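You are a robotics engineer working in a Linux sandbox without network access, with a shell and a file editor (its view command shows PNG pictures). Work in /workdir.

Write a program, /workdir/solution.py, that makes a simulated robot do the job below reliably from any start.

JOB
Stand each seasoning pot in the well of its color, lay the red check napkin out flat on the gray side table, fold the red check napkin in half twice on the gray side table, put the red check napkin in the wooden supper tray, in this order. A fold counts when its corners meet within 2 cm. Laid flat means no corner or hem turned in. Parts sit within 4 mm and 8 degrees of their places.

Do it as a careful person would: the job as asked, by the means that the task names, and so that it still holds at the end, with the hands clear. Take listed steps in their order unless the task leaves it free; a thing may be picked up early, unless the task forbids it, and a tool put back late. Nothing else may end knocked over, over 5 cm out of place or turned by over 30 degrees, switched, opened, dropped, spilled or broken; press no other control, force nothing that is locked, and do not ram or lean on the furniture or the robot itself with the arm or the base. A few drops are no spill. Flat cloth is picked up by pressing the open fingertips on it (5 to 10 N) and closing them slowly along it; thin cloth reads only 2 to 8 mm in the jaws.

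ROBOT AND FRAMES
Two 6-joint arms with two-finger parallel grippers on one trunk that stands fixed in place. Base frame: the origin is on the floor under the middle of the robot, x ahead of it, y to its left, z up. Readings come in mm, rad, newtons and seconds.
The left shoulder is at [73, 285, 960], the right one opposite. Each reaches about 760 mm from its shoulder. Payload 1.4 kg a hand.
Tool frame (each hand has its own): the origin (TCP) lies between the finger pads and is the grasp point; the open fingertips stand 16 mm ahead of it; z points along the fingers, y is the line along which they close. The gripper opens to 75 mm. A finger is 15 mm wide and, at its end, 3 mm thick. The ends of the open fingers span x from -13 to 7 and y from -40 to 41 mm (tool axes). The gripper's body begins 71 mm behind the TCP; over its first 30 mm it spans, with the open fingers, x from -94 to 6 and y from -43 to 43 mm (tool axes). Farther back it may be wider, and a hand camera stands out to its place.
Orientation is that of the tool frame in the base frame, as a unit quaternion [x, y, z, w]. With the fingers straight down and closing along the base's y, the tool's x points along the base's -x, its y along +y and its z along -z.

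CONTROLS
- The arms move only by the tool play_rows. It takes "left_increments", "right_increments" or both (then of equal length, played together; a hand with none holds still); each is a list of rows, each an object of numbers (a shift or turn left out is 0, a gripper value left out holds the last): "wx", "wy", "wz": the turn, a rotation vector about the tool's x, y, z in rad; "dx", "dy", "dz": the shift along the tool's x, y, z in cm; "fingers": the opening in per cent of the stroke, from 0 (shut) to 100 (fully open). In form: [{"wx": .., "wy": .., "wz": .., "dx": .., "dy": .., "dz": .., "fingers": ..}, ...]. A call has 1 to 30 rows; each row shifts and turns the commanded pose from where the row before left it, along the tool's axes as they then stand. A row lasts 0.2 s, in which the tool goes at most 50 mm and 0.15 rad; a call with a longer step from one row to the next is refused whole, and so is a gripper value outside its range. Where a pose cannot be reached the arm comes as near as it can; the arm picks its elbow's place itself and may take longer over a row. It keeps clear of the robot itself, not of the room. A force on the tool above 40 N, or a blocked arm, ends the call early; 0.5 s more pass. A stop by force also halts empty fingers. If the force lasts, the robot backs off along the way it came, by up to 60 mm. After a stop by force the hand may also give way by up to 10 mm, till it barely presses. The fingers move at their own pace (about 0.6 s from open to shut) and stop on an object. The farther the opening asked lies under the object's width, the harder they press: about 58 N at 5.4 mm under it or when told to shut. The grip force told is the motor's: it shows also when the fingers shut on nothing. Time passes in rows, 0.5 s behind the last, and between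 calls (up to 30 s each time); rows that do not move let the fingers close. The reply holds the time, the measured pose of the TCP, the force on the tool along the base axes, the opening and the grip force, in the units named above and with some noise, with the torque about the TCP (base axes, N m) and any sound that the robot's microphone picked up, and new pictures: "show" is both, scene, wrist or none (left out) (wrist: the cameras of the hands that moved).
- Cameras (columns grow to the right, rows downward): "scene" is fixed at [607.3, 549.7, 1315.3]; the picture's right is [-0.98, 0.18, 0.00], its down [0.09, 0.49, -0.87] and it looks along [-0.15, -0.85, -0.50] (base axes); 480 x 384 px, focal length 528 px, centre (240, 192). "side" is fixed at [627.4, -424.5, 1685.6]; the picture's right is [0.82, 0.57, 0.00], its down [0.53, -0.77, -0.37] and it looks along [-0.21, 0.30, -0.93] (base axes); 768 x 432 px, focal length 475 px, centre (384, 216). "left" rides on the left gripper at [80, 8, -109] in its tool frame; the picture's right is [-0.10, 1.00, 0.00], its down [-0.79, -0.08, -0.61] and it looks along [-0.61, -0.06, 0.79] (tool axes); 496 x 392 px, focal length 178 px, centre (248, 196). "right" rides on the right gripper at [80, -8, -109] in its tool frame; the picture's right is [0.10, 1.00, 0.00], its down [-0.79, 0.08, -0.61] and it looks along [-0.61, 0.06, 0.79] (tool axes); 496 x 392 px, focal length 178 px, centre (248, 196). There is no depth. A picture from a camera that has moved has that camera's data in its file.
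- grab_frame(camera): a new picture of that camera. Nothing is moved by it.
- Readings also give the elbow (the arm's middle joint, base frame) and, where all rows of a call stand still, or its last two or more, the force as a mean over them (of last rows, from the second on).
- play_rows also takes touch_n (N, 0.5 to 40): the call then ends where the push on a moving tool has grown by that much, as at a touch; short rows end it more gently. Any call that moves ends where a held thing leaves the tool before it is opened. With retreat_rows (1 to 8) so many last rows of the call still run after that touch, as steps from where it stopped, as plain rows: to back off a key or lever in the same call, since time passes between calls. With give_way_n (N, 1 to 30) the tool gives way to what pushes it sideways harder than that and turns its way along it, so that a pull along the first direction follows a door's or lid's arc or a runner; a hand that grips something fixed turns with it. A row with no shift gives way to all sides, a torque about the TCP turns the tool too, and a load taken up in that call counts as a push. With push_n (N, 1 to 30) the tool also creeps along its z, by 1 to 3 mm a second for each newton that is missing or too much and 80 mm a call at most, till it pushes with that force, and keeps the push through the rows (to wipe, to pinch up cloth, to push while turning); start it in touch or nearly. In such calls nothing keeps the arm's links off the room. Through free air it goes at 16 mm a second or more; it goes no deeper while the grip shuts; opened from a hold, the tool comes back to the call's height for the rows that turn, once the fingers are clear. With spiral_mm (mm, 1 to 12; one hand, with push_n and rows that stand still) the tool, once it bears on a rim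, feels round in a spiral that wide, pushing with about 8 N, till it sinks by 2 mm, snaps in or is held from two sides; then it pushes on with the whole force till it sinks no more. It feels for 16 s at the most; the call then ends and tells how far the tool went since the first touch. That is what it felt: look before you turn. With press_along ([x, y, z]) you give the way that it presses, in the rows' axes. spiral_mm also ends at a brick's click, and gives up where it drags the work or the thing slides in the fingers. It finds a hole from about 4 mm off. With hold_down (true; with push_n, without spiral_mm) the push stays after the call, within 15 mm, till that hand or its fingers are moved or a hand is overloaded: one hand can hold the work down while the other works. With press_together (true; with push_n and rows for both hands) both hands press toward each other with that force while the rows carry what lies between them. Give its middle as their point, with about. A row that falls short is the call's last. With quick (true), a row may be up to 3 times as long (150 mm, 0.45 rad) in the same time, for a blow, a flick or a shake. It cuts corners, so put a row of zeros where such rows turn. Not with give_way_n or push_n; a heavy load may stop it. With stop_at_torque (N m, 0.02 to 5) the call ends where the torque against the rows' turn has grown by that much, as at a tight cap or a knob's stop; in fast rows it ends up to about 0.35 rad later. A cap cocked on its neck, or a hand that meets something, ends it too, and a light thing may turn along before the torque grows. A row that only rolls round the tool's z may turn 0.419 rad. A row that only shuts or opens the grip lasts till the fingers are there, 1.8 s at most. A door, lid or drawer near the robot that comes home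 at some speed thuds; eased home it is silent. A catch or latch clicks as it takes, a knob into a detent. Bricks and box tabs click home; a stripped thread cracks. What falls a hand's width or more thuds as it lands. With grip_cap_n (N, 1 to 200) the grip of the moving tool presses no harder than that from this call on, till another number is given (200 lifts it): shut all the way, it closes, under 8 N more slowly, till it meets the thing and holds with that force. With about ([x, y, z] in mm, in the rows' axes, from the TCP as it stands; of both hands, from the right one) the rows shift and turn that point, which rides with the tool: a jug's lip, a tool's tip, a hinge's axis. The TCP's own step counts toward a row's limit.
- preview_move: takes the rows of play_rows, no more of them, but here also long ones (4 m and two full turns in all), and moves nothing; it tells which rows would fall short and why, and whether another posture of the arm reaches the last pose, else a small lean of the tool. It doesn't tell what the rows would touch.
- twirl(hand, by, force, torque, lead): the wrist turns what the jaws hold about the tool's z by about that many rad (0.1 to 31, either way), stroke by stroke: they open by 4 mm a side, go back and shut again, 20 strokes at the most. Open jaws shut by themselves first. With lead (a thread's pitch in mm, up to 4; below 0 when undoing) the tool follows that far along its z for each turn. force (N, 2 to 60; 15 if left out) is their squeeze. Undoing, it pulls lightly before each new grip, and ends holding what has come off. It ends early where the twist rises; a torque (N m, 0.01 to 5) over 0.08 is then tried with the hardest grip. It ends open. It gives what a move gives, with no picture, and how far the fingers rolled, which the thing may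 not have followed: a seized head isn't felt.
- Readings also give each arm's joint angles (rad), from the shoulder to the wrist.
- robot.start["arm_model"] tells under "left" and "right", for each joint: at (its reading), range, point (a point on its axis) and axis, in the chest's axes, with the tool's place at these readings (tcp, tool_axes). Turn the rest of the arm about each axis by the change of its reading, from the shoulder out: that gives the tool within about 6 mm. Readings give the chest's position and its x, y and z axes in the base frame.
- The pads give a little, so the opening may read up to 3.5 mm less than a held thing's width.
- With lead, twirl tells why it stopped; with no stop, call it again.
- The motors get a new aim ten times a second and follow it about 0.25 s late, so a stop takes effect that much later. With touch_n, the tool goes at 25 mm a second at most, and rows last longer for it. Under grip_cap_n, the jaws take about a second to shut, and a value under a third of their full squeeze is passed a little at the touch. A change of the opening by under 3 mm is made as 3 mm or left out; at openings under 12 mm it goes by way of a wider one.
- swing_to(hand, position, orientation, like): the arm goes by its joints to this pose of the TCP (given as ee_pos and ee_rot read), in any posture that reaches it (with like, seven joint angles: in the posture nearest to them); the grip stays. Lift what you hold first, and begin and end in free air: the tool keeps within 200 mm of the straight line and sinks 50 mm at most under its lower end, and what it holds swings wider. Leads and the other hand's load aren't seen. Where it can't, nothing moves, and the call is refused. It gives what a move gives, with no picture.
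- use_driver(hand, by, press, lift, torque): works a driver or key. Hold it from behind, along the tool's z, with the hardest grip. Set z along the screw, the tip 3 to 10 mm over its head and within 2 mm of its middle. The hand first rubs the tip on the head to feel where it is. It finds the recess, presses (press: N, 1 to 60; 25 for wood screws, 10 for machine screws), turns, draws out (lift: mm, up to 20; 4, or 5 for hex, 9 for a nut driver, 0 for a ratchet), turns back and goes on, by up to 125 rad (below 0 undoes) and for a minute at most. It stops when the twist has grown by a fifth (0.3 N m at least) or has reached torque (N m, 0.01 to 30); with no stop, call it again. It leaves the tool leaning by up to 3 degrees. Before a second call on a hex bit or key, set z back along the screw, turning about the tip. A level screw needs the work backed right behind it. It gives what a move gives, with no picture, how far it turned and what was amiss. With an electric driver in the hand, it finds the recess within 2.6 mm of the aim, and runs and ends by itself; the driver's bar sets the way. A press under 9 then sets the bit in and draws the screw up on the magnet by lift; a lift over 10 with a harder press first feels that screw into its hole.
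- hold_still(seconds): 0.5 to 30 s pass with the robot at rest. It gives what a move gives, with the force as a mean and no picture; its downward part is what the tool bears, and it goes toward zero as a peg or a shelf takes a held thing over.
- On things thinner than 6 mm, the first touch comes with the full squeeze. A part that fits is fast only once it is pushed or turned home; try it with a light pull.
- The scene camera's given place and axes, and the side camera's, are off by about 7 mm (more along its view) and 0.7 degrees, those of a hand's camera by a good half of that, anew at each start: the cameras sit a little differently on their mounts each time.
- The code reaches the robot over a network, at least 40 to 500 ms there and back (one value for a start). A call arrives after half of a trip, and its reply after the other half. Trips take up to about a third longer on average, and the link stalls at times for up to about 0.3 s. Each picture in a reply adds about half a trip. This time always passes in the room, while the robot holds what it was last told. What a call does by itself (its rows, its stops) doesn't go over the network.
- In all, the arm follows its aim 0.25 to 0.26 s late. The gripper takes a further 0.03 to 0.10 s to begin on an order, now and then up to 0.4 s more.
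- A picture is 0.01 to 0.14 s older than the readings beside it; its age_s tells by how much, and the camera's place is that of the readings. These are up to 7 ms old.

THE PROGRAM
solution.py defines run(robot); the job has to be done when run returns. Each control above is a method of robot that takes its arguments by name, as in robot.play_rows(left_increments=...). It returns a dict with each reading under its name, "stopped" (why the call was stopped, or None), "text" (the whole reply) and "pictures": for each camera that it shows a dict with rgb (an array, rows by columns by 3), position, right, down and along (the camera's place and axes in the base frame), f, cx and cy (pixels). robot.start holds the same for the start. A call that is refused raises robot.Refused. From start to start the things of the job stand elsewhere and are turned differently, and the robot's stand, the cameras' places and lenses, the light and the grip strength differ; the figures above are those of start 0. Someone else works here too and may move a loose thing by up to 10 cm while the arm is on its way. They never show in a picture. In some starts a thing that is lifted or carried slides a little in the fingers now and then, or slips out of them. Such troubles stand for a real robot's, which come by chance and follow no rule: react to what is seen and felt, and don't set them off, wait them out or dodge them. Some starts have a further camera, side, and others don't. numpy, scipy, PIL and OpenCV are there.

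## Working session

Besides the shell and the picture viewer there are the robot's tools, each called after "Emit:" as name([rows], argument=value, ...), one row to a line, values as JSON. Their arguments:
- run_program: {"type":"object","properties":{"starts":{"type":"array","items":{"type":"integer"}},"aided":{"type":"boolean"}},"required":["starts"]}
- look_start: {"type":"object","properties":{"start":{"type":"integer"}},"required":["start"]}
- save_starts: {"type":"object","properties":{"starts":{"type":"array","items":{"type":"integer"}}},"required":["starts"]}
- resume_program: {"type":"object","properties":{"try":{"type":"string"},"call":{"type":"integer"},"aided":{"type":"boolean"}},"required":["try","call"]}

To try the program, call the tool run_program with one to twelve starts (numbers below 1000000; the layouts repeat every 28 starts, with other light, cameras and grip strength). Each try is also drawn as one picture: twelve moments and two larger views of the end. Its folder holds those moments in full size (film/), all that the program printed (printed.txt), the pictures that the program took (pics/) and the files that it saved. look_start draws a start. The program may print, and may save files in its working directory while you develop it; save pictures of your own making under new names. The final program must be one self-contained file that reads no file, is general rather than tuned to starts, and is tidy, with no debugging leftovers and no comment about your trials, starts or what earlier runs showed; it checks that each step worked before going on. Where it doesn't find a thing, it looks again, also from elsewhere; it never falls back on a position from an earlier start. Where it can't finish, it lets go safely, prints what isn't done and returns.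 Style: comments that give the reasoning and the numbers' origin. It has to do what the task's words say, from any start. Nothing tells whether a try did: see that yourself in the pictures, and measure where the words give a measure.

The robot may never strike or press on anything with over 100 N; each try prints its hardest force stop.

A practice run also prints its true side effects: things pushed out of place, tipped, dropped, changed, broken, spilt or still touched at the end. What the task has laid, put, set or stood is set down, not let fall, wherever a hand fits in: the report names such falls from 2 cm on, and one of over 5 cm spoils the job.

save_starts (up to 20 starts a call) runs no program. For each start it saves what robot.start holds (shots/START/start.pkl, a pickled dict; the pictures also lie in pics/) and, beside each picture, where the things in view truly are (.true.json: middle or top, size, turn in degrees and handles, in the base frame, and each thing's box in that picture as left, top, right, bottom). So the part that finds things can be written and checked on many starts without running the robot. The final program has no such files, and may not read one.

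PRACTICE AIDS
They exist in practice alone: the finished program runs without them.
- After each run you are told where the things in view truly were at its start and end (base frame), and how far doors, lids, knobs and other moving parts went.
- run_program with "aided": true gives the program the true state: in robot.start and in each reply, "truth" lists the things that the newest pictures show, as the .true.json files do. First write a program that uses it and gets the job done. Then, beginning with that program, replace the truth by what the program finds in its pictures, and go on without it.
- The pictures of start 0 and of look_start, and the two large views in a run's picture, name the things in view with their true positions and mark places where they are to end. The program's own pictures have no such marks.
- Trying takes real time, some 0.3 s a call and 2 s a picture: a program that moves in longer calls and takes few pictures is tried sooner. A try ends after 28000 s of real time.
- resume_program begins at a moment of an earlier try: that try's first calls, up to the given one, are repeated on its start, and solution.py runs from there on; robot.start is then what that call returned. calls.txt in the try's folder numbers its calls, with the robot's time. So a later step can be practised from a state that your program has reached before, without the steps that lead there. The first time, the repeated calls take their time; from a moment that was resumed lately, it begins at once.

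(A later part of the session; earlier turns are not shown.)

Emit:
run_program(starts=[112,113,114,115,116,117,118,119,120,121,122,123], aided=true)

```text
start 112: the program ran to its end; ended at 1466 s after 780 calls; force stops 1, the hardest at 40 N; side effects: none; picture: runs/118_start112/film.png
truly, at the start (base frame, mm): white seasoning pot middle [400.0, -352.0, 768.0], turned -81.0 degrees; black seasoning pot middle [431.0, -206.0, 768.0], turned -16.0 degrees; red seasoning pot middle [360.0, -457.0, 768.0], turned -40.0 degrees; green seasoning pot middle [460.0, -122.0, 768.0], turned 116.0 degrees; red check napkin middle [564.0, -43.0, 760.0], its own corners [[528.0, -45.0, 751.0], [586.0, -106.0, 741.0], [626.0, -69.0, 741.0], [582.0, 73.0, 742.0]], 19% lying open; gray side table top [535.0, 65.0, 740.0], turned -90.0 degrees; wooden supper tray top [607.0, -380.0, 745.0], turned -90.0 degrees; piston ring middle [470.0, 170.0, 744.0], turned -90.0 degrees; wooden supper tray middle [580.0, -380.0, 752.0], turned -90.0 degrees; hand wheel middle [397.0, 285.0, 747.0], turned -90.0 degrees; roll of ground lamb middle [560.0, 167.0, 777.0], turned -90.0 degrees; piston middle [475.0, 255.0, 757.0], turned -90.0 degrees; small ceramic coaster middle [560.0, 167.0, 743.0], turned 0.0 degrees; stuffer barrel middle [560.0, 249.0, 782.0], turned -90.0 degrees; stuffing nozzle middle [400.0, 382.0, 750.0], turned 0.0 degrees
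truly, at the end (base frame, mm): white seasoning pot middle [469.0, -299.0, 774.0], turned -96.0 degrees; black seasoning pot middle [469.0, -352.0, 774.0], turned -16.0 degrees; red seasoning pot middle [469.0, -406.0, 774.0], turned 50.0 degrees; green seasoning pot middle [469.0, -460.0, 774.0], turned 116.0 degrees; red check napkin middle [420.0, -92.0, 755.0], its own corners [[329.0, -67.0, 742.0], [464.0, -133.0, 743.0], [430.0, 49.0, 750.0], [391.0, -54.0, 741.0]], 27% lying open; gray side table top [535.0, 65.0, 740.0], turned -90.0 degrees; wooden supper tray top [607.0, -380.0, 745.0], turned -90.0 degrees; hand wheel middle [397.0, 285.0, 747.0], turned -90.0 degrees; stuffing nozzle middle [400.0, 382.0, 750.0], turned 0.0 degrees; spindle holder middle [405.0, 490.0, 755.0], turned -90.0 degrees; piston middle [475.0, 255.0, 757.0], turned -90.0 degrees; piston ring middle [470.0, 170.0, 744.0], turned -90.0 degrees; stuffer base middle [523.0, 385.0, 820.0], turned -90.0 degrees; stuffer barrel middle [560.0, 249.0, 782.0], turned -90.0 degrees; wooden supper tray middle [580.0, -380.0, 752.0], turned -90.0 degrees; roll of ground lamb middle [560.0, 167.0, 777.0], turned -90.0 degrees
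0.19 0.23 0.61 0.59 0.61 0.65 0.72 0.76 0.74 0.4 0.47 0.72 0.72 (the napkin has slipped) 0.25 0.29 0.27

start 113: the program ran to its end; ended at 1237 s after 660 calls; force stops 3, the hardest at 40 N; side effects: none; picture: runs/118_start113/film.png
truly, at the start (base frame, mm): white seasoning pot middle [321.0, -299.0, 768.0], turned 87.0 degrees; black seasoning pot middle [359.0, -157.0, 768.0], turned 9.0 degrees; red seasoning pot middle [346.0, -380.0, 768.0], turned -90.0 degrees; green seasoning pot middle [331.0, -216.0, 768.0], turned -114.0 degrees; red check napkin middle [485.0, -67.0, 758.0], its own corners [[423.0, -73.0, 745.0], [472.0, -153.0, 741.0], [546.0, -97.0, 741.0], [483.0, 70.0, 741.0]], 24% lying open; gray side table top [485.0, 115.0, 740.0], turned -90.0 degrees; wooden supper tray top [557.0, -330.0, 745.0], turned -90.0 degrees; piston ring middle [420.0, 220.0, 744.0], turned -90.0 degrees; roll of ground lamb middle [510.0, 217.0, 777.0], turned -90.0 degrees; wooden supper tray middle [530.0, -330.0, 752.0], turned -90.0 degrees; small ceramic coaster middle [510.0, 217.0, 743.0], turned 0.0 degrees; piston middle [425.0, 305.0, 757.0], turned -90.0 degrees; hand wheel middle [347.0, 335.0, 747.0], turned -90.0 degrees; stuffer barrel middle [510.0, 299.0, 782.0], turned -90.0 degrees
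truly, at the end (base frame, mm): white seasoning pot middle [420.0, -249.0, 774.0], turned 88.0 degrees; black seasoning pot middle [420.0, -304.0, 774.0], turned 99.0 degrees; red seasoning pot middle [420.0, -358.0, 774.0], turned -90.0 degrees; green seasoning pot middle [420.0, -411.0, 774.0], turned -24.0 degrees; red check napkin middle [553.0, -344.0, 752.0], its own corners [[615.0, -255.0, 747.0], [622.0, -293.0, 752.0], [633.0, -305.0, 749.0], [624.0, -287.0, 749.0]], 28% lying open; gray side table top [485.0, 115.0, 740.0], turned -90.0 degrees; wooden supper tray top [557.0, -330.0, 745.0], turned -90.0 degrees; hand wheel middle [347.0, 335.0, 747.0], turned -90.0 degrees; piston middle [425.0, 305.0, 757.0], turned -90.0 degrees; piston ring middle [420.0, 220.0, 744.0], turned -90.0 degrees; stuffer barrel middle [510.0, 299.0, 782.0], turned -90.0 degrees; stuffer base middle [473.0, 435.0, 820.0], turned -90.0 degrees; roll of ground lamb middle [510.0, 217.0, 777.0], turned -90.0 degrees; wooden supper tray middle [530.0, -330.0, 752.0], turned -90.0 degrees; small ceramic coaster middle [510.0, 217.0, 743.0], turned 0.0 degrees; leaflet middle [629.0, 435.0, 887.0], turned -90.0 degrees
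0.24 0.6 0.6 0.7 0.93 0.91 0.94 0.94 fl286 fl284 ac13 st11 st11 sq18 [7, 17, 20, 33, 39, 53]

start 114: the program ran to its end; ended at 1480 s after 764 calls; force stops 0; side effects: none; picture: runs/118_start114/film.png
truly, at the start (base frame, mm): white seasoning pot middle [329.0, -428.0, 768.0], turned -112.0 degrees; black seasoning pot middle [310.0, -197.0, 768.0], turned -134.0 degrees; red seasoning pot middle [338.0, -493.0, 768.0], turned 104.0 degrees; green seasoning pot middle [311.0, -328.0, 768.0], turned 124.0 degrees; red check napkin middle [563.0, -46.0, 759.0], its own corners [[503.0, -40.0, 743.0], [545.0, -116.0, 741.0], [611.0, -105.0, 741.0], [561.0, 63.0, 741.0]], 21% lying open; gray side table top [485.0, 65.0, 740.0], turned -90.0 degrees; wooden supper tray top [557.0, -380.0, 745.0], turned -90.0 degrees; piston ring middle [420.0, 170.0, 744.0], turned -90.0 degrees; roll of ground lamb middle [510.0, 167.0, 777.0], turned -90.0 degrees; wooden supper tray middle [530.0, -380.0, 752.0], turned -90.0 degrees; hand wheel middle [347.0, 285.0, 747.0], turned -90.0 degrees; piston middle [425.0, 255.0, 757.0], turned -90.0 degrees; small ceramic coaster middle [510.0, 167.0, 743.0], turned 0.0 degrees; stuffer barrel middle [510.0, 249.0, 782.0], turned -90.0 degrees; stuffing nozzle middle [350.0, 382.0, 750.0], turned 0.0 degrees
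truly, at the end (base frame, mm): white seasoning pot middle [420.0, -299.0, 774.0], turned -112.0 degrees; black seasoning pot middle [419.0, -354.0, 774.0], turned -134.0 degrees; red seasoning pot middle [419.0, -406.0, 774.0], turned 134.0 degrees; green seasoning pot middle [420.0, -462.0, 774.0], turned 123.0 degrees; red check napkin middle [494.0, -71.0, 746.0], its own corners [[430.0, -142.0, 742.0], [313.0, -107.0, 741.0], [581.0, -207.0, 741.0], [577.0, 2.0, 752.0]], 51% lying open; gray side table top [485.0, 65.0, 740.0], turned -90.0 degrees; wooden supper tray top [557.0, -380.0, 745.0], turned -90.0 degrees; hand wheel middle [347.0, 285.0, 747.0], turned -90.0 degrees; stuffing nozzle middle [350.0, 382.0, 750.0], turned 0.0 degrees; spindle middle [355.0, 490.0, 784.0], turned 0.0 degrees; spindle holder middle [355.0, 490.0, 755.0], turned -90.0 degrees; piston middle [425.0, 255.0, 757.0], turned -90.0 degrees; piston ring middle [420.0, 170.0, 744.0], turned -90.0 degrees; stuffer base middle [473.0, 385.0, 820.0], turned -90.0 degrees; brass nut middle [333.0, 557.0, 747.0], turned 0.0 degrees; stuffer barrel middle [510.0, 249.0, 782.0], turned -90.0 degrees
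0.21 0.28 0.35 0.39 0.58 0.55 0.51 0.43 0.53 0.66 0.52 0.52 0.56 0.58 0.51

start 115: the program ran to its end; ended at 1581 s after 810 calls; force stops 1, the hardest at 40 N; side effects: none; picture: runs/118_start115/film.png
truly, at the start (base frame, mm): white seasoning pot middle [364.0, -115.0, 768.0], turned 25.0 degrees; black seasoning pot middle [348.0, -172.0, 768.0], turned -169.0 degrees; red seasoning pot middle [343.0, -420.0, 768.0], turned -83.0 degrees; green seasoning pot middle [334.0, -265.0, 768.0], turned 175.0 degrees; red check napkin middle [453.0, 10.0, 762.0], its own corners [[399.0, 4.0, 741.0], [447.0, -70.0, 741.0], [501.0, -39.0, 755.0], [434.0, 132.0, 741.0]], 19% lying open; gray side table top [485.0, 115.0, 740.0], turned -90.0 degrees; wooden supper tray top [557.0, -330.0, 745.0], turned -90.0 degrees; piston ring middle [420.0, 220.0, 744.0], turned -90.0 degrees; wooden supper tray middle [530.0, -330.0, 752.0], turned -90.0 degrees; roll of ground lamb middle [510.0, 217.0, 777.0], turned -90.0 degrees; small ceramic coaster middle [510.0, 217.0, 743.0], turned 0.0 degrees; piston middle [425.0, 305.0, 757.0], turned -90.0 degrees; hand wheel middle [347.0, 335.0, 747.0], turned -90.0 degrees; stuffer barrel middle [510.0, 299.0, 782.0], turned -90.0 degrees; stuffing nozzle middle [350.0, 432.0, 750.0], turned 0.0 degrees
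truly, at the end (base frame, mm): white seasoning pot middle [419.0, -249.0, 774.0], turned -5.0 degrees; black seasoning pot middle [419.0, -303.0, 774.0], turned -155.0 degrees; red seasoning pot middle [419.0, -357.0, 774.0], turned 7.0 degrees; green seasoning pot middle [419.0, -410.0, 774.0], turned 175.0 degrees; red check napkin middle [491.0, -27.0, 750.0], its own corners [[386.0, 0.0, 756.0], [552.0, 48.0, 765.0], [538.0, -90.0, 741.0], [329.0, -116.0, 741.0]], 50% lying open; gray side table top [485.0, 115.0, 740.0], turned -90.0 degrees; wooden supper tray top [557.0, -330.0, 745.0], turned -90.0 degrees; hand wheel middle [347.0, 335.0, 747.0], turned -90.0 degrees; piston middle [425.0, 305.0, 757.0], turned -90.0 degrees; piston ring middle [420.0, 220.0, 744.0], turned -90.0 degrees; stuffer barrel middle [510.0, 299.0, 782.0], turned -90.0 degrees; stuffer base middle [473.0, 435.0, 820.0], turned -90.0 degrees; roll of ground lamb middle [510.0, 217.0, 777.0], turned -90.0 degrees; wooden supper tray middle [530.0, -330.0, 752.0], turned -90.0 degrees; small ceramic coaster middle [510.0, 217.0, 743.0], turned 0.0 degrees; leaflet middle [629.0, 435.0, 887.0], turned -90.0 degrees
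0.19 0.55 0.95 0.95 0.94 0.96 0.87 0.87 0.95 fl279 fl278 (stopped in row 2 (right hand): the force) 0.44 0.51 0.46 0.58 0.5

start 116: the program ran to its end; ended at 1444 s after 705 calls; force stops 0; side effects: none; picture: runs/118_start116/film.png
truly, at the start (base frame, mm): white seasoning pot middle [375.0, -416.0, 768.0], turned -114.0 degrees; black seasoning pot middle [424.0, -107.0, 768.0], turned 159.0 degrees; red seasoning pot middle [358.0, -482.0, 768.0], turned -145.0 degrees; green seasoning pot middle [377.0, -335.0, 768.0], turned -61.0 degrees; red check napkin middle [566.0, -34.0, 759.0], its own corners [[525.0, -70.0, 744.0], [604.0, -113.0, 741.0], [628.0, -66.0, 745.0], [497.0, 96.0, 746.0]], 22% lying open; gray side table top [535.0, 65.0, 740.0], turned -90.0 degrees; wooden supper tray top [607.0, -380.0, 745.0], turned -90.0 degrees; wooden supper tray middle [580.0, -380.0, 752.0], turned -90.0 degrees; piston ring middle [470.0, 170.0, 744.0], turned -90.0 degrees; hand wheel middle [397.0, 285.0, 747.0], turned -90.0 degrees; piston middle [475.0, 255.0, 757.0], turned -90.0 degrees; roll of ground lamb middle [560.0, 167.0, 777.0], turned -90.0 degrees; small ceramic coaster middle [560.0, 167.0, 743.0], turned 0.0 degrees; stuffer barrel middle [560.0, 249.0, 782.0], turned -90.0 degrees; stuffing nozzle middle [400.0, 382.0, 750.0], turned 0.0 degrees
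truly, at the end (base frame, mm): white seasoning pot middle [470.0, -298.0, 774.0], turned -159.0 degrees; black seasoning pot middle [470.0, -353.0, 774.0], turned 159.0 degrees; red seasoning pot middle [469.0, -406.0, 774.0], turned -130.0 degrees; green seasoning pot middle [470.0, -460.0, 774.0], turned -59.0 degrees; red check napkin middle [421.0, -49.0, 752.0], its own corners [[366.0, 30.0, 742.0], [508.0, -80.0, 741.0], [431.0, -198.0, 748.0], [490.0, 86.0, 741.0]], 35% lying open; gray side table top [535.0, 65.0, 740.0], turned -90.0 degrees; wooden supper tray top [607.0, -380.0, 745.0], turned -90.0 degrees; hand wheel middle [397.0, 285.0, 747.0], turned -90.0 degrees; piston middle [475.0, 255.0, 757.0], turned -90.0 degrees; piston ring middle [470.0, 170.0, 744.0], turned -90.0 degrees; stuffer base middle [523.0, 385.0, 820.0], turned -90.0 degrees; stuffer barrel middle [560.0, 249.0, 782.0], turned -90.0 degrees; wooden supper tray middle [580.0, -380.0, 752.0], turned -90.0 degrees; roll of ground lamb middle [560.0, 167.0, 777.0], turned -90.0 degrees
0.22 0.29 0.35 0.59 0.69 0.25 0.23 0.28 0.52 0.5 0.44 0.35

start 117: the program ran to its end; ended at 1267 s after 786 calls; force stops 0; side effects: none; picture: runs/118_start117/film.png
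truly, at the start (base frame, mm): white seasoning pot middle [345.0, -388.0, 768.0], turned -59.0 degrees; black seasoning pot middle [333.0, -273.0, 768.0], turned 123.0 degrees; red seasoning pot middle [313.0, -474.0, 768.0], turned 106.0 degrees; green seasoning pot middle [343.0, -176.0, 768.0], turned 4.0 degrees; red check napkin middle [476.0, -38.0, 759.0], its own corners [[421.0, -47.0, 745.0], [481.0, -111.0, 741.0], [541.0, -50.0, 766.0], [486.0, 98.0, 741.0]], 23% lying open; gray side table top [485.0, 65.0, 740.0], turned -90.0 degrees; wooden supper tray top [557.0, -380.0, 745.0], turned -90.0 degrees; wooden supper tray middle [530.0, -380.0, 752.0], turned -90.0 degrees; piston ring middle [420.0, 170.0, 744.0], turned -90.0 degrees; roll of ground lamb middle [510.0, 167.0, 777.0], turned -90.0 degrees; small ceramic coaster middle [510.0, 167.0, 743.0], turned 0.0 degrees; piston middle [425.0, 255.0, 757.0], turned -90.0 degrees; hand wheel middle [347.0, 285.0, 747.0], turned -90.0 degrees; stuffer barrel middle [510.0, 249.0, 782.0], turned -90.0 degrees
truly, at the end (base frame, mm): white seasoning pot middle [419.0, -299.0, 774.0], turned 31.0 degrees; black seasoning pot middle [419.0, -353.0, 774.0], turned 123.0 degrees; red seasoning pot middle [419.0, -408.0, 774.0], turned 1.0 degrees; green seasoning pot middle [420.0, -460.0, 774.0], turned 4.0 degrees; red check napkin middle [389.0, -68.0, 755.0], its own corners [[389.0, -147.0, 746.0], [430.0, -176.0, 741.0], [404.0, 38.0, 741.0], [356.0, -17.0, 751.0]], 27% lying open; gray side table top [485.0, 65.0, 740.0], turned -90.0 degrees; wooden supper tray top [557.0, -380.0, 745.0], turned -90.0 degrees; hand wheel middle [347.0, 285.0, 747.0], turned -90.0 degrees; stuffing nozzle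 middle [350.0, 382.0, 750.0], turned 0.0 degrees; piston middle [425.0, 255.0, 757.0], turned -90.0 degrees; piston ring middle [420.0, 170.0, 744.0], turned -90.0 degrees; stuffer base middle [473.0, 385.0, 820.0], turned -90.0 degrees; stuffer barrel middle [510.0, 249.0, 782.0], turned -90.0 degrees; wooden supper tray middle [530.0, -380.0, 752.0], turned -90.0 degrees; roll of ground lamb middle [510.0, 167.0, 777.0], turned -90.0 degrees; small ceramic coaster middle [510.0, 167.0, 743.0], turned 0.0 degrees
0.23 (the napkin has slipped) 0.19 0.26 0.26 0.3 0.23 0.35 0.52 0.94 0.59 0.53 0.5 0.52 0.35 0.27

start 118: the program ran to its end; ended at 1380 s after 838 calls; force stops 0; side effects: none; picture: runs/118_start118/film.png
truly, at the start (base frame, mm): white seasoning pot middle [245.0, -316.0, 768.0], turned -4.0 degrees; black seasoning pot middle [294.0, -382.0, 768.0], turned 66.0 degrees; red seasoning pot middle [256.0, -237.0, 768.0], turned -7.0 degrees; green seasoning pot middle [297.0, -172.0, 768.0], turned -3.0 degrees; red check napkin middle [423.0, 13.0, 761.0], its own corners [[377.0, 27.0, 741.0], [411.0, -65.0, 741.0], [456.0, -42.0, 742.0], [459.0, 134.0, 741.0]], 21% lying open; gray side table top [435.0, 115.0, 740.0], turned -90.0 degrees; wooden supper tray top [507.0, -330.0, 745.0], turned -90.0 degrees; wooden supper tray middle [480.0, -330.0, 752.0], turned -90.0 degrees; piston ring middle [370.0, 220.0, 744.0], turned -90.0 degrees; roll of ground lamb middle [460.0, 217.0, 777.0], turned -90.0 degrees; small ceramic coaster middle [460.0, 217.0, 743.0], turned 0.0 degrees; piston middle [375.0, 305.0, 757.0], turned -90.0 degrees; stuffer barrel middle [460.0, 299.0, 782.0], turned -90.0 degrees; hand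 wheel middle [297.0, 335.0, 747.0], turned -90.0 degrees
truly, at the end (base frame, mm): white seasoning pot middle [369.0, -250.0, 774.0], turned -64.0 degrees; black seasoning pot middle [369.0, -304.0, 774.0], turned 101.0 degrees; red seasoning pot middle [370.0, -357.0, 774.0], turned -7.0 degrees; green seasoning pot middle [368.0, -410.0, 774.0], turned -3.0 degrees; red check napkin middle [414.0, -14.0, 749.0], its own corners [[434.0, 54.0, 741.0], [484.0, -58.0, 745.0], [327.0, -159.0, 741.0], [281.0, 97.0, 755.0]], 51% lying open; gray side table top [435.0, 115.0, 740.0], turned -90.0 degrees; wooden supper tray top [507.0, -330.0, 745.0], turned -90.0 degrees; piston middle [375.0, 305.0, 757.0], turned -90.0 degrees; piston ring middle [370.0, 220.0, 744.0], turned -90.0 degrees; stuffer barrel middle [460.0, 299.0, 782.0], turned -90.0 degrees; stuffer base middle [423.0, 435.0, 820.0], turned -90.0 degrees; roll of ground lamb middle [460.0, 217.0, 777.0], turned -90.0 degrees; wooden supper tray middle [480.0, -330.0, 752.0], turned -90.0 degrees; small ceramic coaster middle [460.0, 217.0, 743.0], turned 0.0 degrees; leaflet middle [579.0, 435.0, 887.0], turned -90.0 degrees
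0.21 0.23 0.31 0.72 0.44 0.47 0.34 0.47 0.26 0.22 0.3 0.42 0.6 0.51

start 119: the program ran to its end; ended at 1248 s after 727 calls; force stops 0; side effects: none; picture: runs/118_start119/film.png
truly, at the start (base frame, mm): white seasoning pot middle [454.0, -269.0, 768.0], turned -70.0 degrees; black seasoning pot middle [349.0, -370.0, 768.0], turned -85.0 degrees; red seasoning pot middle [324.0, -436.0, 768.0], turned -49.0 degrees; green seasoning pot middle [292.0, -379.0, 768.0], turned 1.0 degrees; red check napkin middle [510.0, -151.0, 763.0], its own corners [[446.0, -130.0, 741.0], [469.0, -227.0, 741.0], [569.0, -169.0, 741.0], [537.0, -32.0, 741.0]], 22% lying open; gray side table top [485.0, 15.0, 740.0], turned -90.0 degrees; wooden supper tray top [557.0, -430.0, 745.0], turned -90.0 degrees; piston ring middle [420.0, 120.0, 744.0], turned -90.0 degrees; roll of ground lamb middle [510.0, 117.0, 777.0], turned -90.0 degrees; hand wheel middle [347.0, 235.0, 747.0], turned -90.0 degrees; piston middle [425.0, 205.0, 757.0], turned -90.0 degrees; small ceramic coaster middle [510.0, 117.0, 743.0], turned 0.0 degrees; stuffer barrel middle [510.0, 199.0, 782.0], turned -90.0 degrees; wooden supper tray middle [530.0, -430.0, 752.0], turned -90.0 degrees; stuffing nozzle middle [350.0, 332.0, 750.0], turned 0.0 degrees; stuffer base middle [473.0, 335.0, 820.0], turned -90.0 degrees
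truly, at the end (base frame, mm): white seasoning pot middle [420.0, -348.0, 774.0], turned -70.0 degrees; black seasoning pot middle [418.0, -402.0, 774.0], turned -10.0 degrees; red seasoning pot middle [419.0, -456.0, 774.0], turned 10.0 degrees; green seasoning pot middle [419.0, -510.0, 774.0], turned 16.0 degrees; red check napkin middle [533.0, -79.0, 748.0], its own corners [[459.0, 2.0, 742.0], [458.0, -42.0, 743.0], [446.0, -206.0, 755.0], [576.0, -161.0, 754.0]], 39% lying open; gray side table top [485.0, 15.0, 740.0], turned -90.0 degrees; wooden supper tray top [557.0, -430.0, 745.0], turned -90.0 degrees; stuffing nozzle middle [350.0, 332.0, 750.0], turned 0.0 degrees; spindle middle [355.0, 440.0, 784.0], turned 0.0 degrees; hand wheel middle [347.0, 235.0, 747.0], turned -90.0 degrees; spindle holder middle [355.0, 440.0, 755.0], turned -90.0 degrees; piston middle [425.0, 205.0, 757.0], turned -90.0 degrees; stuffer base middle [473.0, 335.0, 820.0], turned -90.0 degrees; piston ring middle [420.0, 120.0, 744.0], turned -90.0 degrees; stuffer barrel middle [510.0, 199.0, 782.0], turned -90.0 degrees; crossbar middle [443.0, 510.0, 746.0], turned -90.0 degrees
0.22 0.29 0.87 0.57 0.31 0.3 0.56 0.28 0.3 0.6 0.46 (the right hand has no way to [ 363. -113) 0.45 0.39

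start 120: the program ran to its end; ended at 1564 s after 790 calls; force stops 0; side effects: none; picture: runs/118_start120/film.png
truly, at the start (base frame, mm): white seasoning pot middle [368.0, -444.0, 768.0], turned 72.0 degrees; black seasoning pot middle [411.0, -136.0, 768.0], turned 63.0 degrees; red seasoning pot middle [388.0, -383.0, 768.0], turned -131.0 degrees; green seasoning pot middle [390.0, -257.0, 768.0], turned 27.0 degrees; red check napkin middle [611.0, -31.0, 765.0], its own corners [[561.0, -13.0, 741.0], [585.0, -108.0, 741.0], [646.0, -93.0, 741.0], [623.0, 86.0, 741.0]], 20% lying open; gray side table top [535.0, 65.0, 740.0], turned -90.0 degrees; wooden supper tray top [607.0, -380.0, 745.0], turned -90.0 degrees; piston ring middle [470.0, 170.0, 744.0], turned -90.0 degrees; hand wheel middle [397.0, 285.0, 747.0], turned -90.0 degrees; roll of ground lamb middle [560.0, 167.0, 777.0], turned -90.0 degrees; piston middle [475.0, 255.0, 757.0], turned -90.0 degrees; small ceramic coaster middle [560.0, 167.0, 743.0], turned 0.0 degrees; wooden supper tray middle [580.0, -380.0, 752.0], turned -90.0 degrees; stuffer barrel middle [560.0, 249.0, 782.0], turned -90.0 degrees
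truly, at the end (base frame, mm): white seasoning pot middle [470.0, -299.0, 774.0], turned 117.0 degrees; black seasoning pot middle [468.0, -353.0, 774.0], turned 63.0 degrees; red seasoning pot middle [469.0, -406.0, 774.0], turned -70.0 degrees; green seasoning pot middle [469.0, -460.0, 774.0], turned 27.0 degrees; red check napkin middle [611.0, -389.0, 752.0], its own corners [[696.0, -326.0, 747.0], [694.0, -324.0, 753.0], [686.0, -341.0, 757.0], [676.0, -365.0, 753.0]], 26% lying open; gray side table top [535.0, 65.0, 740.0], turned -90.0 degrees; wooden supper tray top [607.0, -380.0, 745.0], turned -90.0 degrees; hand wheel middle [397.0, 285.0, 747.0], turned -90.0 degrees; stuffing nozzle middle [400.0, 382.0, 750.0], turned 0.0 degrees; spindle middle [405.0, 490.0, 784.0], turned 0.0 degrees; spindle holder middle [405.0, 490.0, 755.0], turned -90.0 degrees; piston middle [475.0, 255.0, 757.0], turned -90.0 degrees; brass nut middle [383.0, 557.0, 747.0], turned 0.0 degrees; piston ring middle [470.0, 170.0, 744.0], turned -90.0 degrees; stuffer base middle [523.0, 385.0, 820.0], turned -90.0 degrees; stuffer barrel middle [560.0, 249.0, 782.0], turned -90.0 degrees
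0.2 0.36 0.94 0.71 0.73 0.54 0.61 0.94 fl278 0.96 fl278 fl282 fl285 ac11 st12 st12 sq33 [7, 19, 21, 26, 44, 45]

start 121: the program ran to its end; ended at 1574 s after 902 calls; force stops 0; side effects: none; picture: runs/118_start121/film.png
truly, at the start (base frame, mm): white seasoning pot middle [346.0, -505.0, 768.0], turned 146.0 degrees; black seasoning pot middle [380.0, -275.0, 768.0], turned -149.0 degrees; red seasoning pot middle [338.0, -586.0, 768.0], turned 33.0 degrees; green seasoning pot middle [322.0, -404.0, 768.0], turned 15.0 degrees; red check napkin middle [538.0, -178.0, 759.0], its own corners [[482.0, -189.0, 741.0], [546.0, -257.0, 742.0], [597.0, -215.0, 755.0], [525.0, -35.0, 741.0]], 24% lying open; gray side table top [485.0, -35.0, 740.0], turned -90.0 degrees; wooden supper tray top [557.0, -480.0, 745.0], turned -90.0 degrees; piston ring middle [420.0, 70.0, 744.0], turned -90.0 degrees; hand wheel middle [347.0, 185.0, 747.0], turned -90.0 degrees; roll of ground lamb middle [510.0, 67.0, 777.0], turned -90.0 degrees; piston middle [425.0, 155.0, 757.0], turned -90.0 degrees; small ceramic coaster middle [510.0, 67.0, 743.0], turned 0.0 degrees; stuffer barrel middle [510.0, 149.0, 782.0], turned -90.0 degrees; wooden supper tray middle [530.0, -480.0, 752.0], turned -90.0 degrees; stuffing nozzle middle [350.0, 282.0, 750.0], turned 0.0 degrees; stuffer base middle [473.0, 285.0, 820.0], turned -90.0 degrees
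truly, at the end (base frame, mm): white seasoning pot middle [420.0, -398.0, 774.0], turned 161.0 degrees; black seasoning pot middle [420.0, -452.0, 774.0], turned -150.0 degrees; red seasoning pot middle [418.0, -507.0, 774.0], turned 93.0 degrees; green seasoning pot middle [420.0, -560.0, 774.0], turned 15.0 degrees; red check napkin middle [500.0, -197.0, 748.0], its own corners [[543.0, -147.0, 741.0], [361.0, -87.0, 741.0], [496.0, -272.0, 752.0], [525.0, -233.0, 747.0]], 51% lying open; gray side table top [485.0, -35.0, 740.0], turned -90.0 degrees; wooden supper tray top [557.0, -480.0, 745.0], turned -90.0 degrees; spindle middle [355.0, 390.0, 784.0], turned 0.0 degrees; stuffing nozzle middle [350.0, 282.0, 750.0], turned 0.0 degrees; spindle holder middle [355.0, 390.0, 755.0], turned -90.0 degrees; hand wheel middle [347.0, 185.0, 747.0], turned -90.0 degrees; post sleeve middle [390.0, 470.0, 752.0], turned -90.0 degrees; stuffer base middle [473.0, 285.0, 820.0], turned -90.0 degrees; piston middle [425.0, 155.0, 757.0], turned -90.0 degrees; crossbar middle [443.0, 460.0, 746.0], turned -90.0 degrees; stuffer barrel middle [510.0, 149.0, 782.0], turned -90.0 degrees
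0.24 0.46 0.82 0.71 0.66 0.74 0.88 0.7 0.9 0.91 0.66 0.46 0.56 0.5 0.35 0.47 0.52 0.51

start 122: the program ran to its end; ended at 1586 s after 911 calls; force stops 0; side effects: none; picture: runs/118_start122/film.png
truly, at the start (base frame, mm): white seasoning pot middle [329.0, -483.0, 768.0], turned -54.0 degrees; black seasoning pot middle [328.0, -318.0, 768.0], turned -29.0 degrees; red seasoning pot middle [320.0, -549.0, 768.0], turned 21.0 degrees; green seasoning pot middle [392.0, -276.0, 768.0], turned -112.0 degrees; red check napkin middle [516.0, -100.0, 756.0], its own corners [[459.0, -115.0, 741.0], [514.0, -184.0, 741.0], [575.0, -143.0, 741.0], [492.0, 26.0, 741.0]], 24% lying open; gray side table top [485.0, 15.0, 740.0], turned -90.0 degrees; wooden supper tray top [557.0, -430.0, 745.0], turned -90.0 degrees; piston ring middle [420.0, 120.0, 744.0], turned -90.0 degrees; roll of ground lamb middle [510.0, 117.0, 777.0], turned -90.0 degrees; small ceramic coaster middle [510.0, 117.0, 743.0], turned 0.0 degrees; wooden supper tray middle [530.0, -430.0, 752.0], turned -90.0 degrees; piston middle [425.0, 205.0, 757.0], turned -90.0 degrees; hand wheel middle [347.0, 235.0, 747.0], turned -90.0 degrees; stuffer barrel middle [510.0, 199.0, 782.0], turned -90.0 degrees; stuffing nozzle middle [350.0, 332.0, 750.0], turned 0.0 degrees
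truly, at the end (base frame, mm): white seasoning pot middle [420.0, -349.0, 774.0], turned -37.0 degrees; black seasoning pot middle [419.0, -402.0, 774.0], turned -29.0 degrees; red seasoning pot middle [343.0, -374.0, 757.0], turned 55.0 degrees; green seasoning pot middle [420.0, -510.0, 774.0], turned -112.0 degrees; red check napkin middle [487.0, -121.0, 746.0], its own corners [[315.0, -204.0, 741.0], [567.0, -256.0, 743.0], [557.0, -9.0, 748.0], [438.0, -57.0, 743.0]], 68% lying open; gray side table top [485.0, 15.0, 740.0], turned -90.0 degrees; wooden supper tray top [557.0, -430.0, 745.0], turned -90.0 degrees; stuffing nozzle middle [350.0, 332.0, 750.0], turned 0.0 degrees; spindle middle [355.0, 440.0, 784.0], turned 0.0 degrees; hand wheel middle [347.0, 235.0, 747.0], turned -90.0 degrees; spindle holder middle [355.0, 440.0, 755.0], turned -90.0 degrees; brass nut middle [333.0, 507.0, 747.0], turned 0.0 degrees; piston middle [425.0, 205.0, 757.0], turned -90.0 degrees; stuffer base middle [473.0, 335.0, 820.0], turned -90.0 degrees; post sleeve middle [390.0, 520.0, 752.0], turned -90.0 degrees; brass nut middle [333.0, 565.0, 747.0], turned 0.0 degrees
POTS not seated: the red pot
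0.24 0.39 0.37 0.35 0.36 0.39 0.38 0.45 0.43 0.94 0.58 0.61 0.7 0.68

start 123: the program ran to its end; ended at 1453 s after 797 calls; force stops 0; side effects: none; picture: runs/118_start123/film.png
truly, at the start (base frame, mm): white seasoning pot middle [345.0, -416.0, 768.0], turned 70.0 degrees; black seasoning pot middle [341.0, -324.0, 768.0], turned -121.0 degrees; red seasoning pot middle [311.0, -495.0, 768.0], turned 68.0 degrees; green seasoning pot middle [407.0, -169.0, 768.0], turned 29.0 degrees; red check napkin middle [509.0, -111.0, 755.0], its own corners [[462.0, -123.0, 755.0], [521.0, -186.0, 742.0], [574.0, -138.0, 745.0], [516.0, 27.0, 742.0]], 23% lying open; gray side table top [485.0, 65.0, 740.0], turned -90.0 degrees; wooden supper tray top [557.0, -380.0, 745.0], turned -90.0 degrees; wooden supper tray middle [530.0, -380.0, 752.0], turned -90.0 degrees; piston ring middle [420.0, 170.0, 744.0], turned -90.0 degrees; roll of ground lamb middle [510.0, 167.0, 777.0], turned -90.0 degrees; small ceramic coaster middle [510.0, 167.0, 743.0], turned 0.0 degrees; hand wheel middle [347.0, 285.0, 747.0], turned -90.0 degrees; piston middle [425.0, 255.0, 757.0], turned -90.0 degrees; stuffer barrel middle [510.0, 249.0, 782.0], turned -90.0 degrees; stuffing nozzle middle [350.0, 382.0, 750.0], turned 0.0 degrees
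truly, at the end (base frame, mm): white seasoning pot middle [420.0, -298.0, 774.0], turned 85.0 degrees; black seasoning pot middle [419.0, -352.0, 774.0], turned -120.0 degrees; red seasoning pot middle [418.0, -406.0, 774.0], turned 98.0 degrees; green seasoning pot middle [418.0, -461.0, 774.0], turned 29.0 degrees; red check napkin middle [515.0, -133.0, 748.0], its own corners [[391.0, 7.0, 741.0], [562.0, -58.0, 741.0], [567.0, -178.0, 741.0], [464.0, -195.0, 741.0]], 53% lying open; gray side table top [485.0, 65.0, 740.0], turned -90.0 degrees; wooden supper tray top [557.0, -380.0, 745.0], turned -90.0 degrees; hand wheel middle [347.0, 285.0, 747.0], turned -90.0 degrees; piston middle [425.0, 255.0, 757.0], turned -90.0 degrees; piston ring middle [420.0, 170.0, 744.0], turned -90.0 degrees; stuffer base middle [473.0, 385.0, 820.0], turned -90.0 degrees; stuffer barrel middle [510.0, 249.0, 782.0], turned -90.0 degrees; wooden supper tray middle [530.0, -380.0, 752.0], turned -90.0 degrees; roll of ground lamb middle [510.0, 167.0, 777.0], turned -90.0 degrees; small ceramic coaster middle [510.0, 167.0, 743.0], turned 0.0 degrees; leaflet middle [629.0, 385.0, 887.0], turned -90.0 degrees
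0.23 0.24 0.49 0.72 0.84 0.81 0.46 0.46 0.39 0.69 0.71 0.72 0.53 0.52 0.53
```

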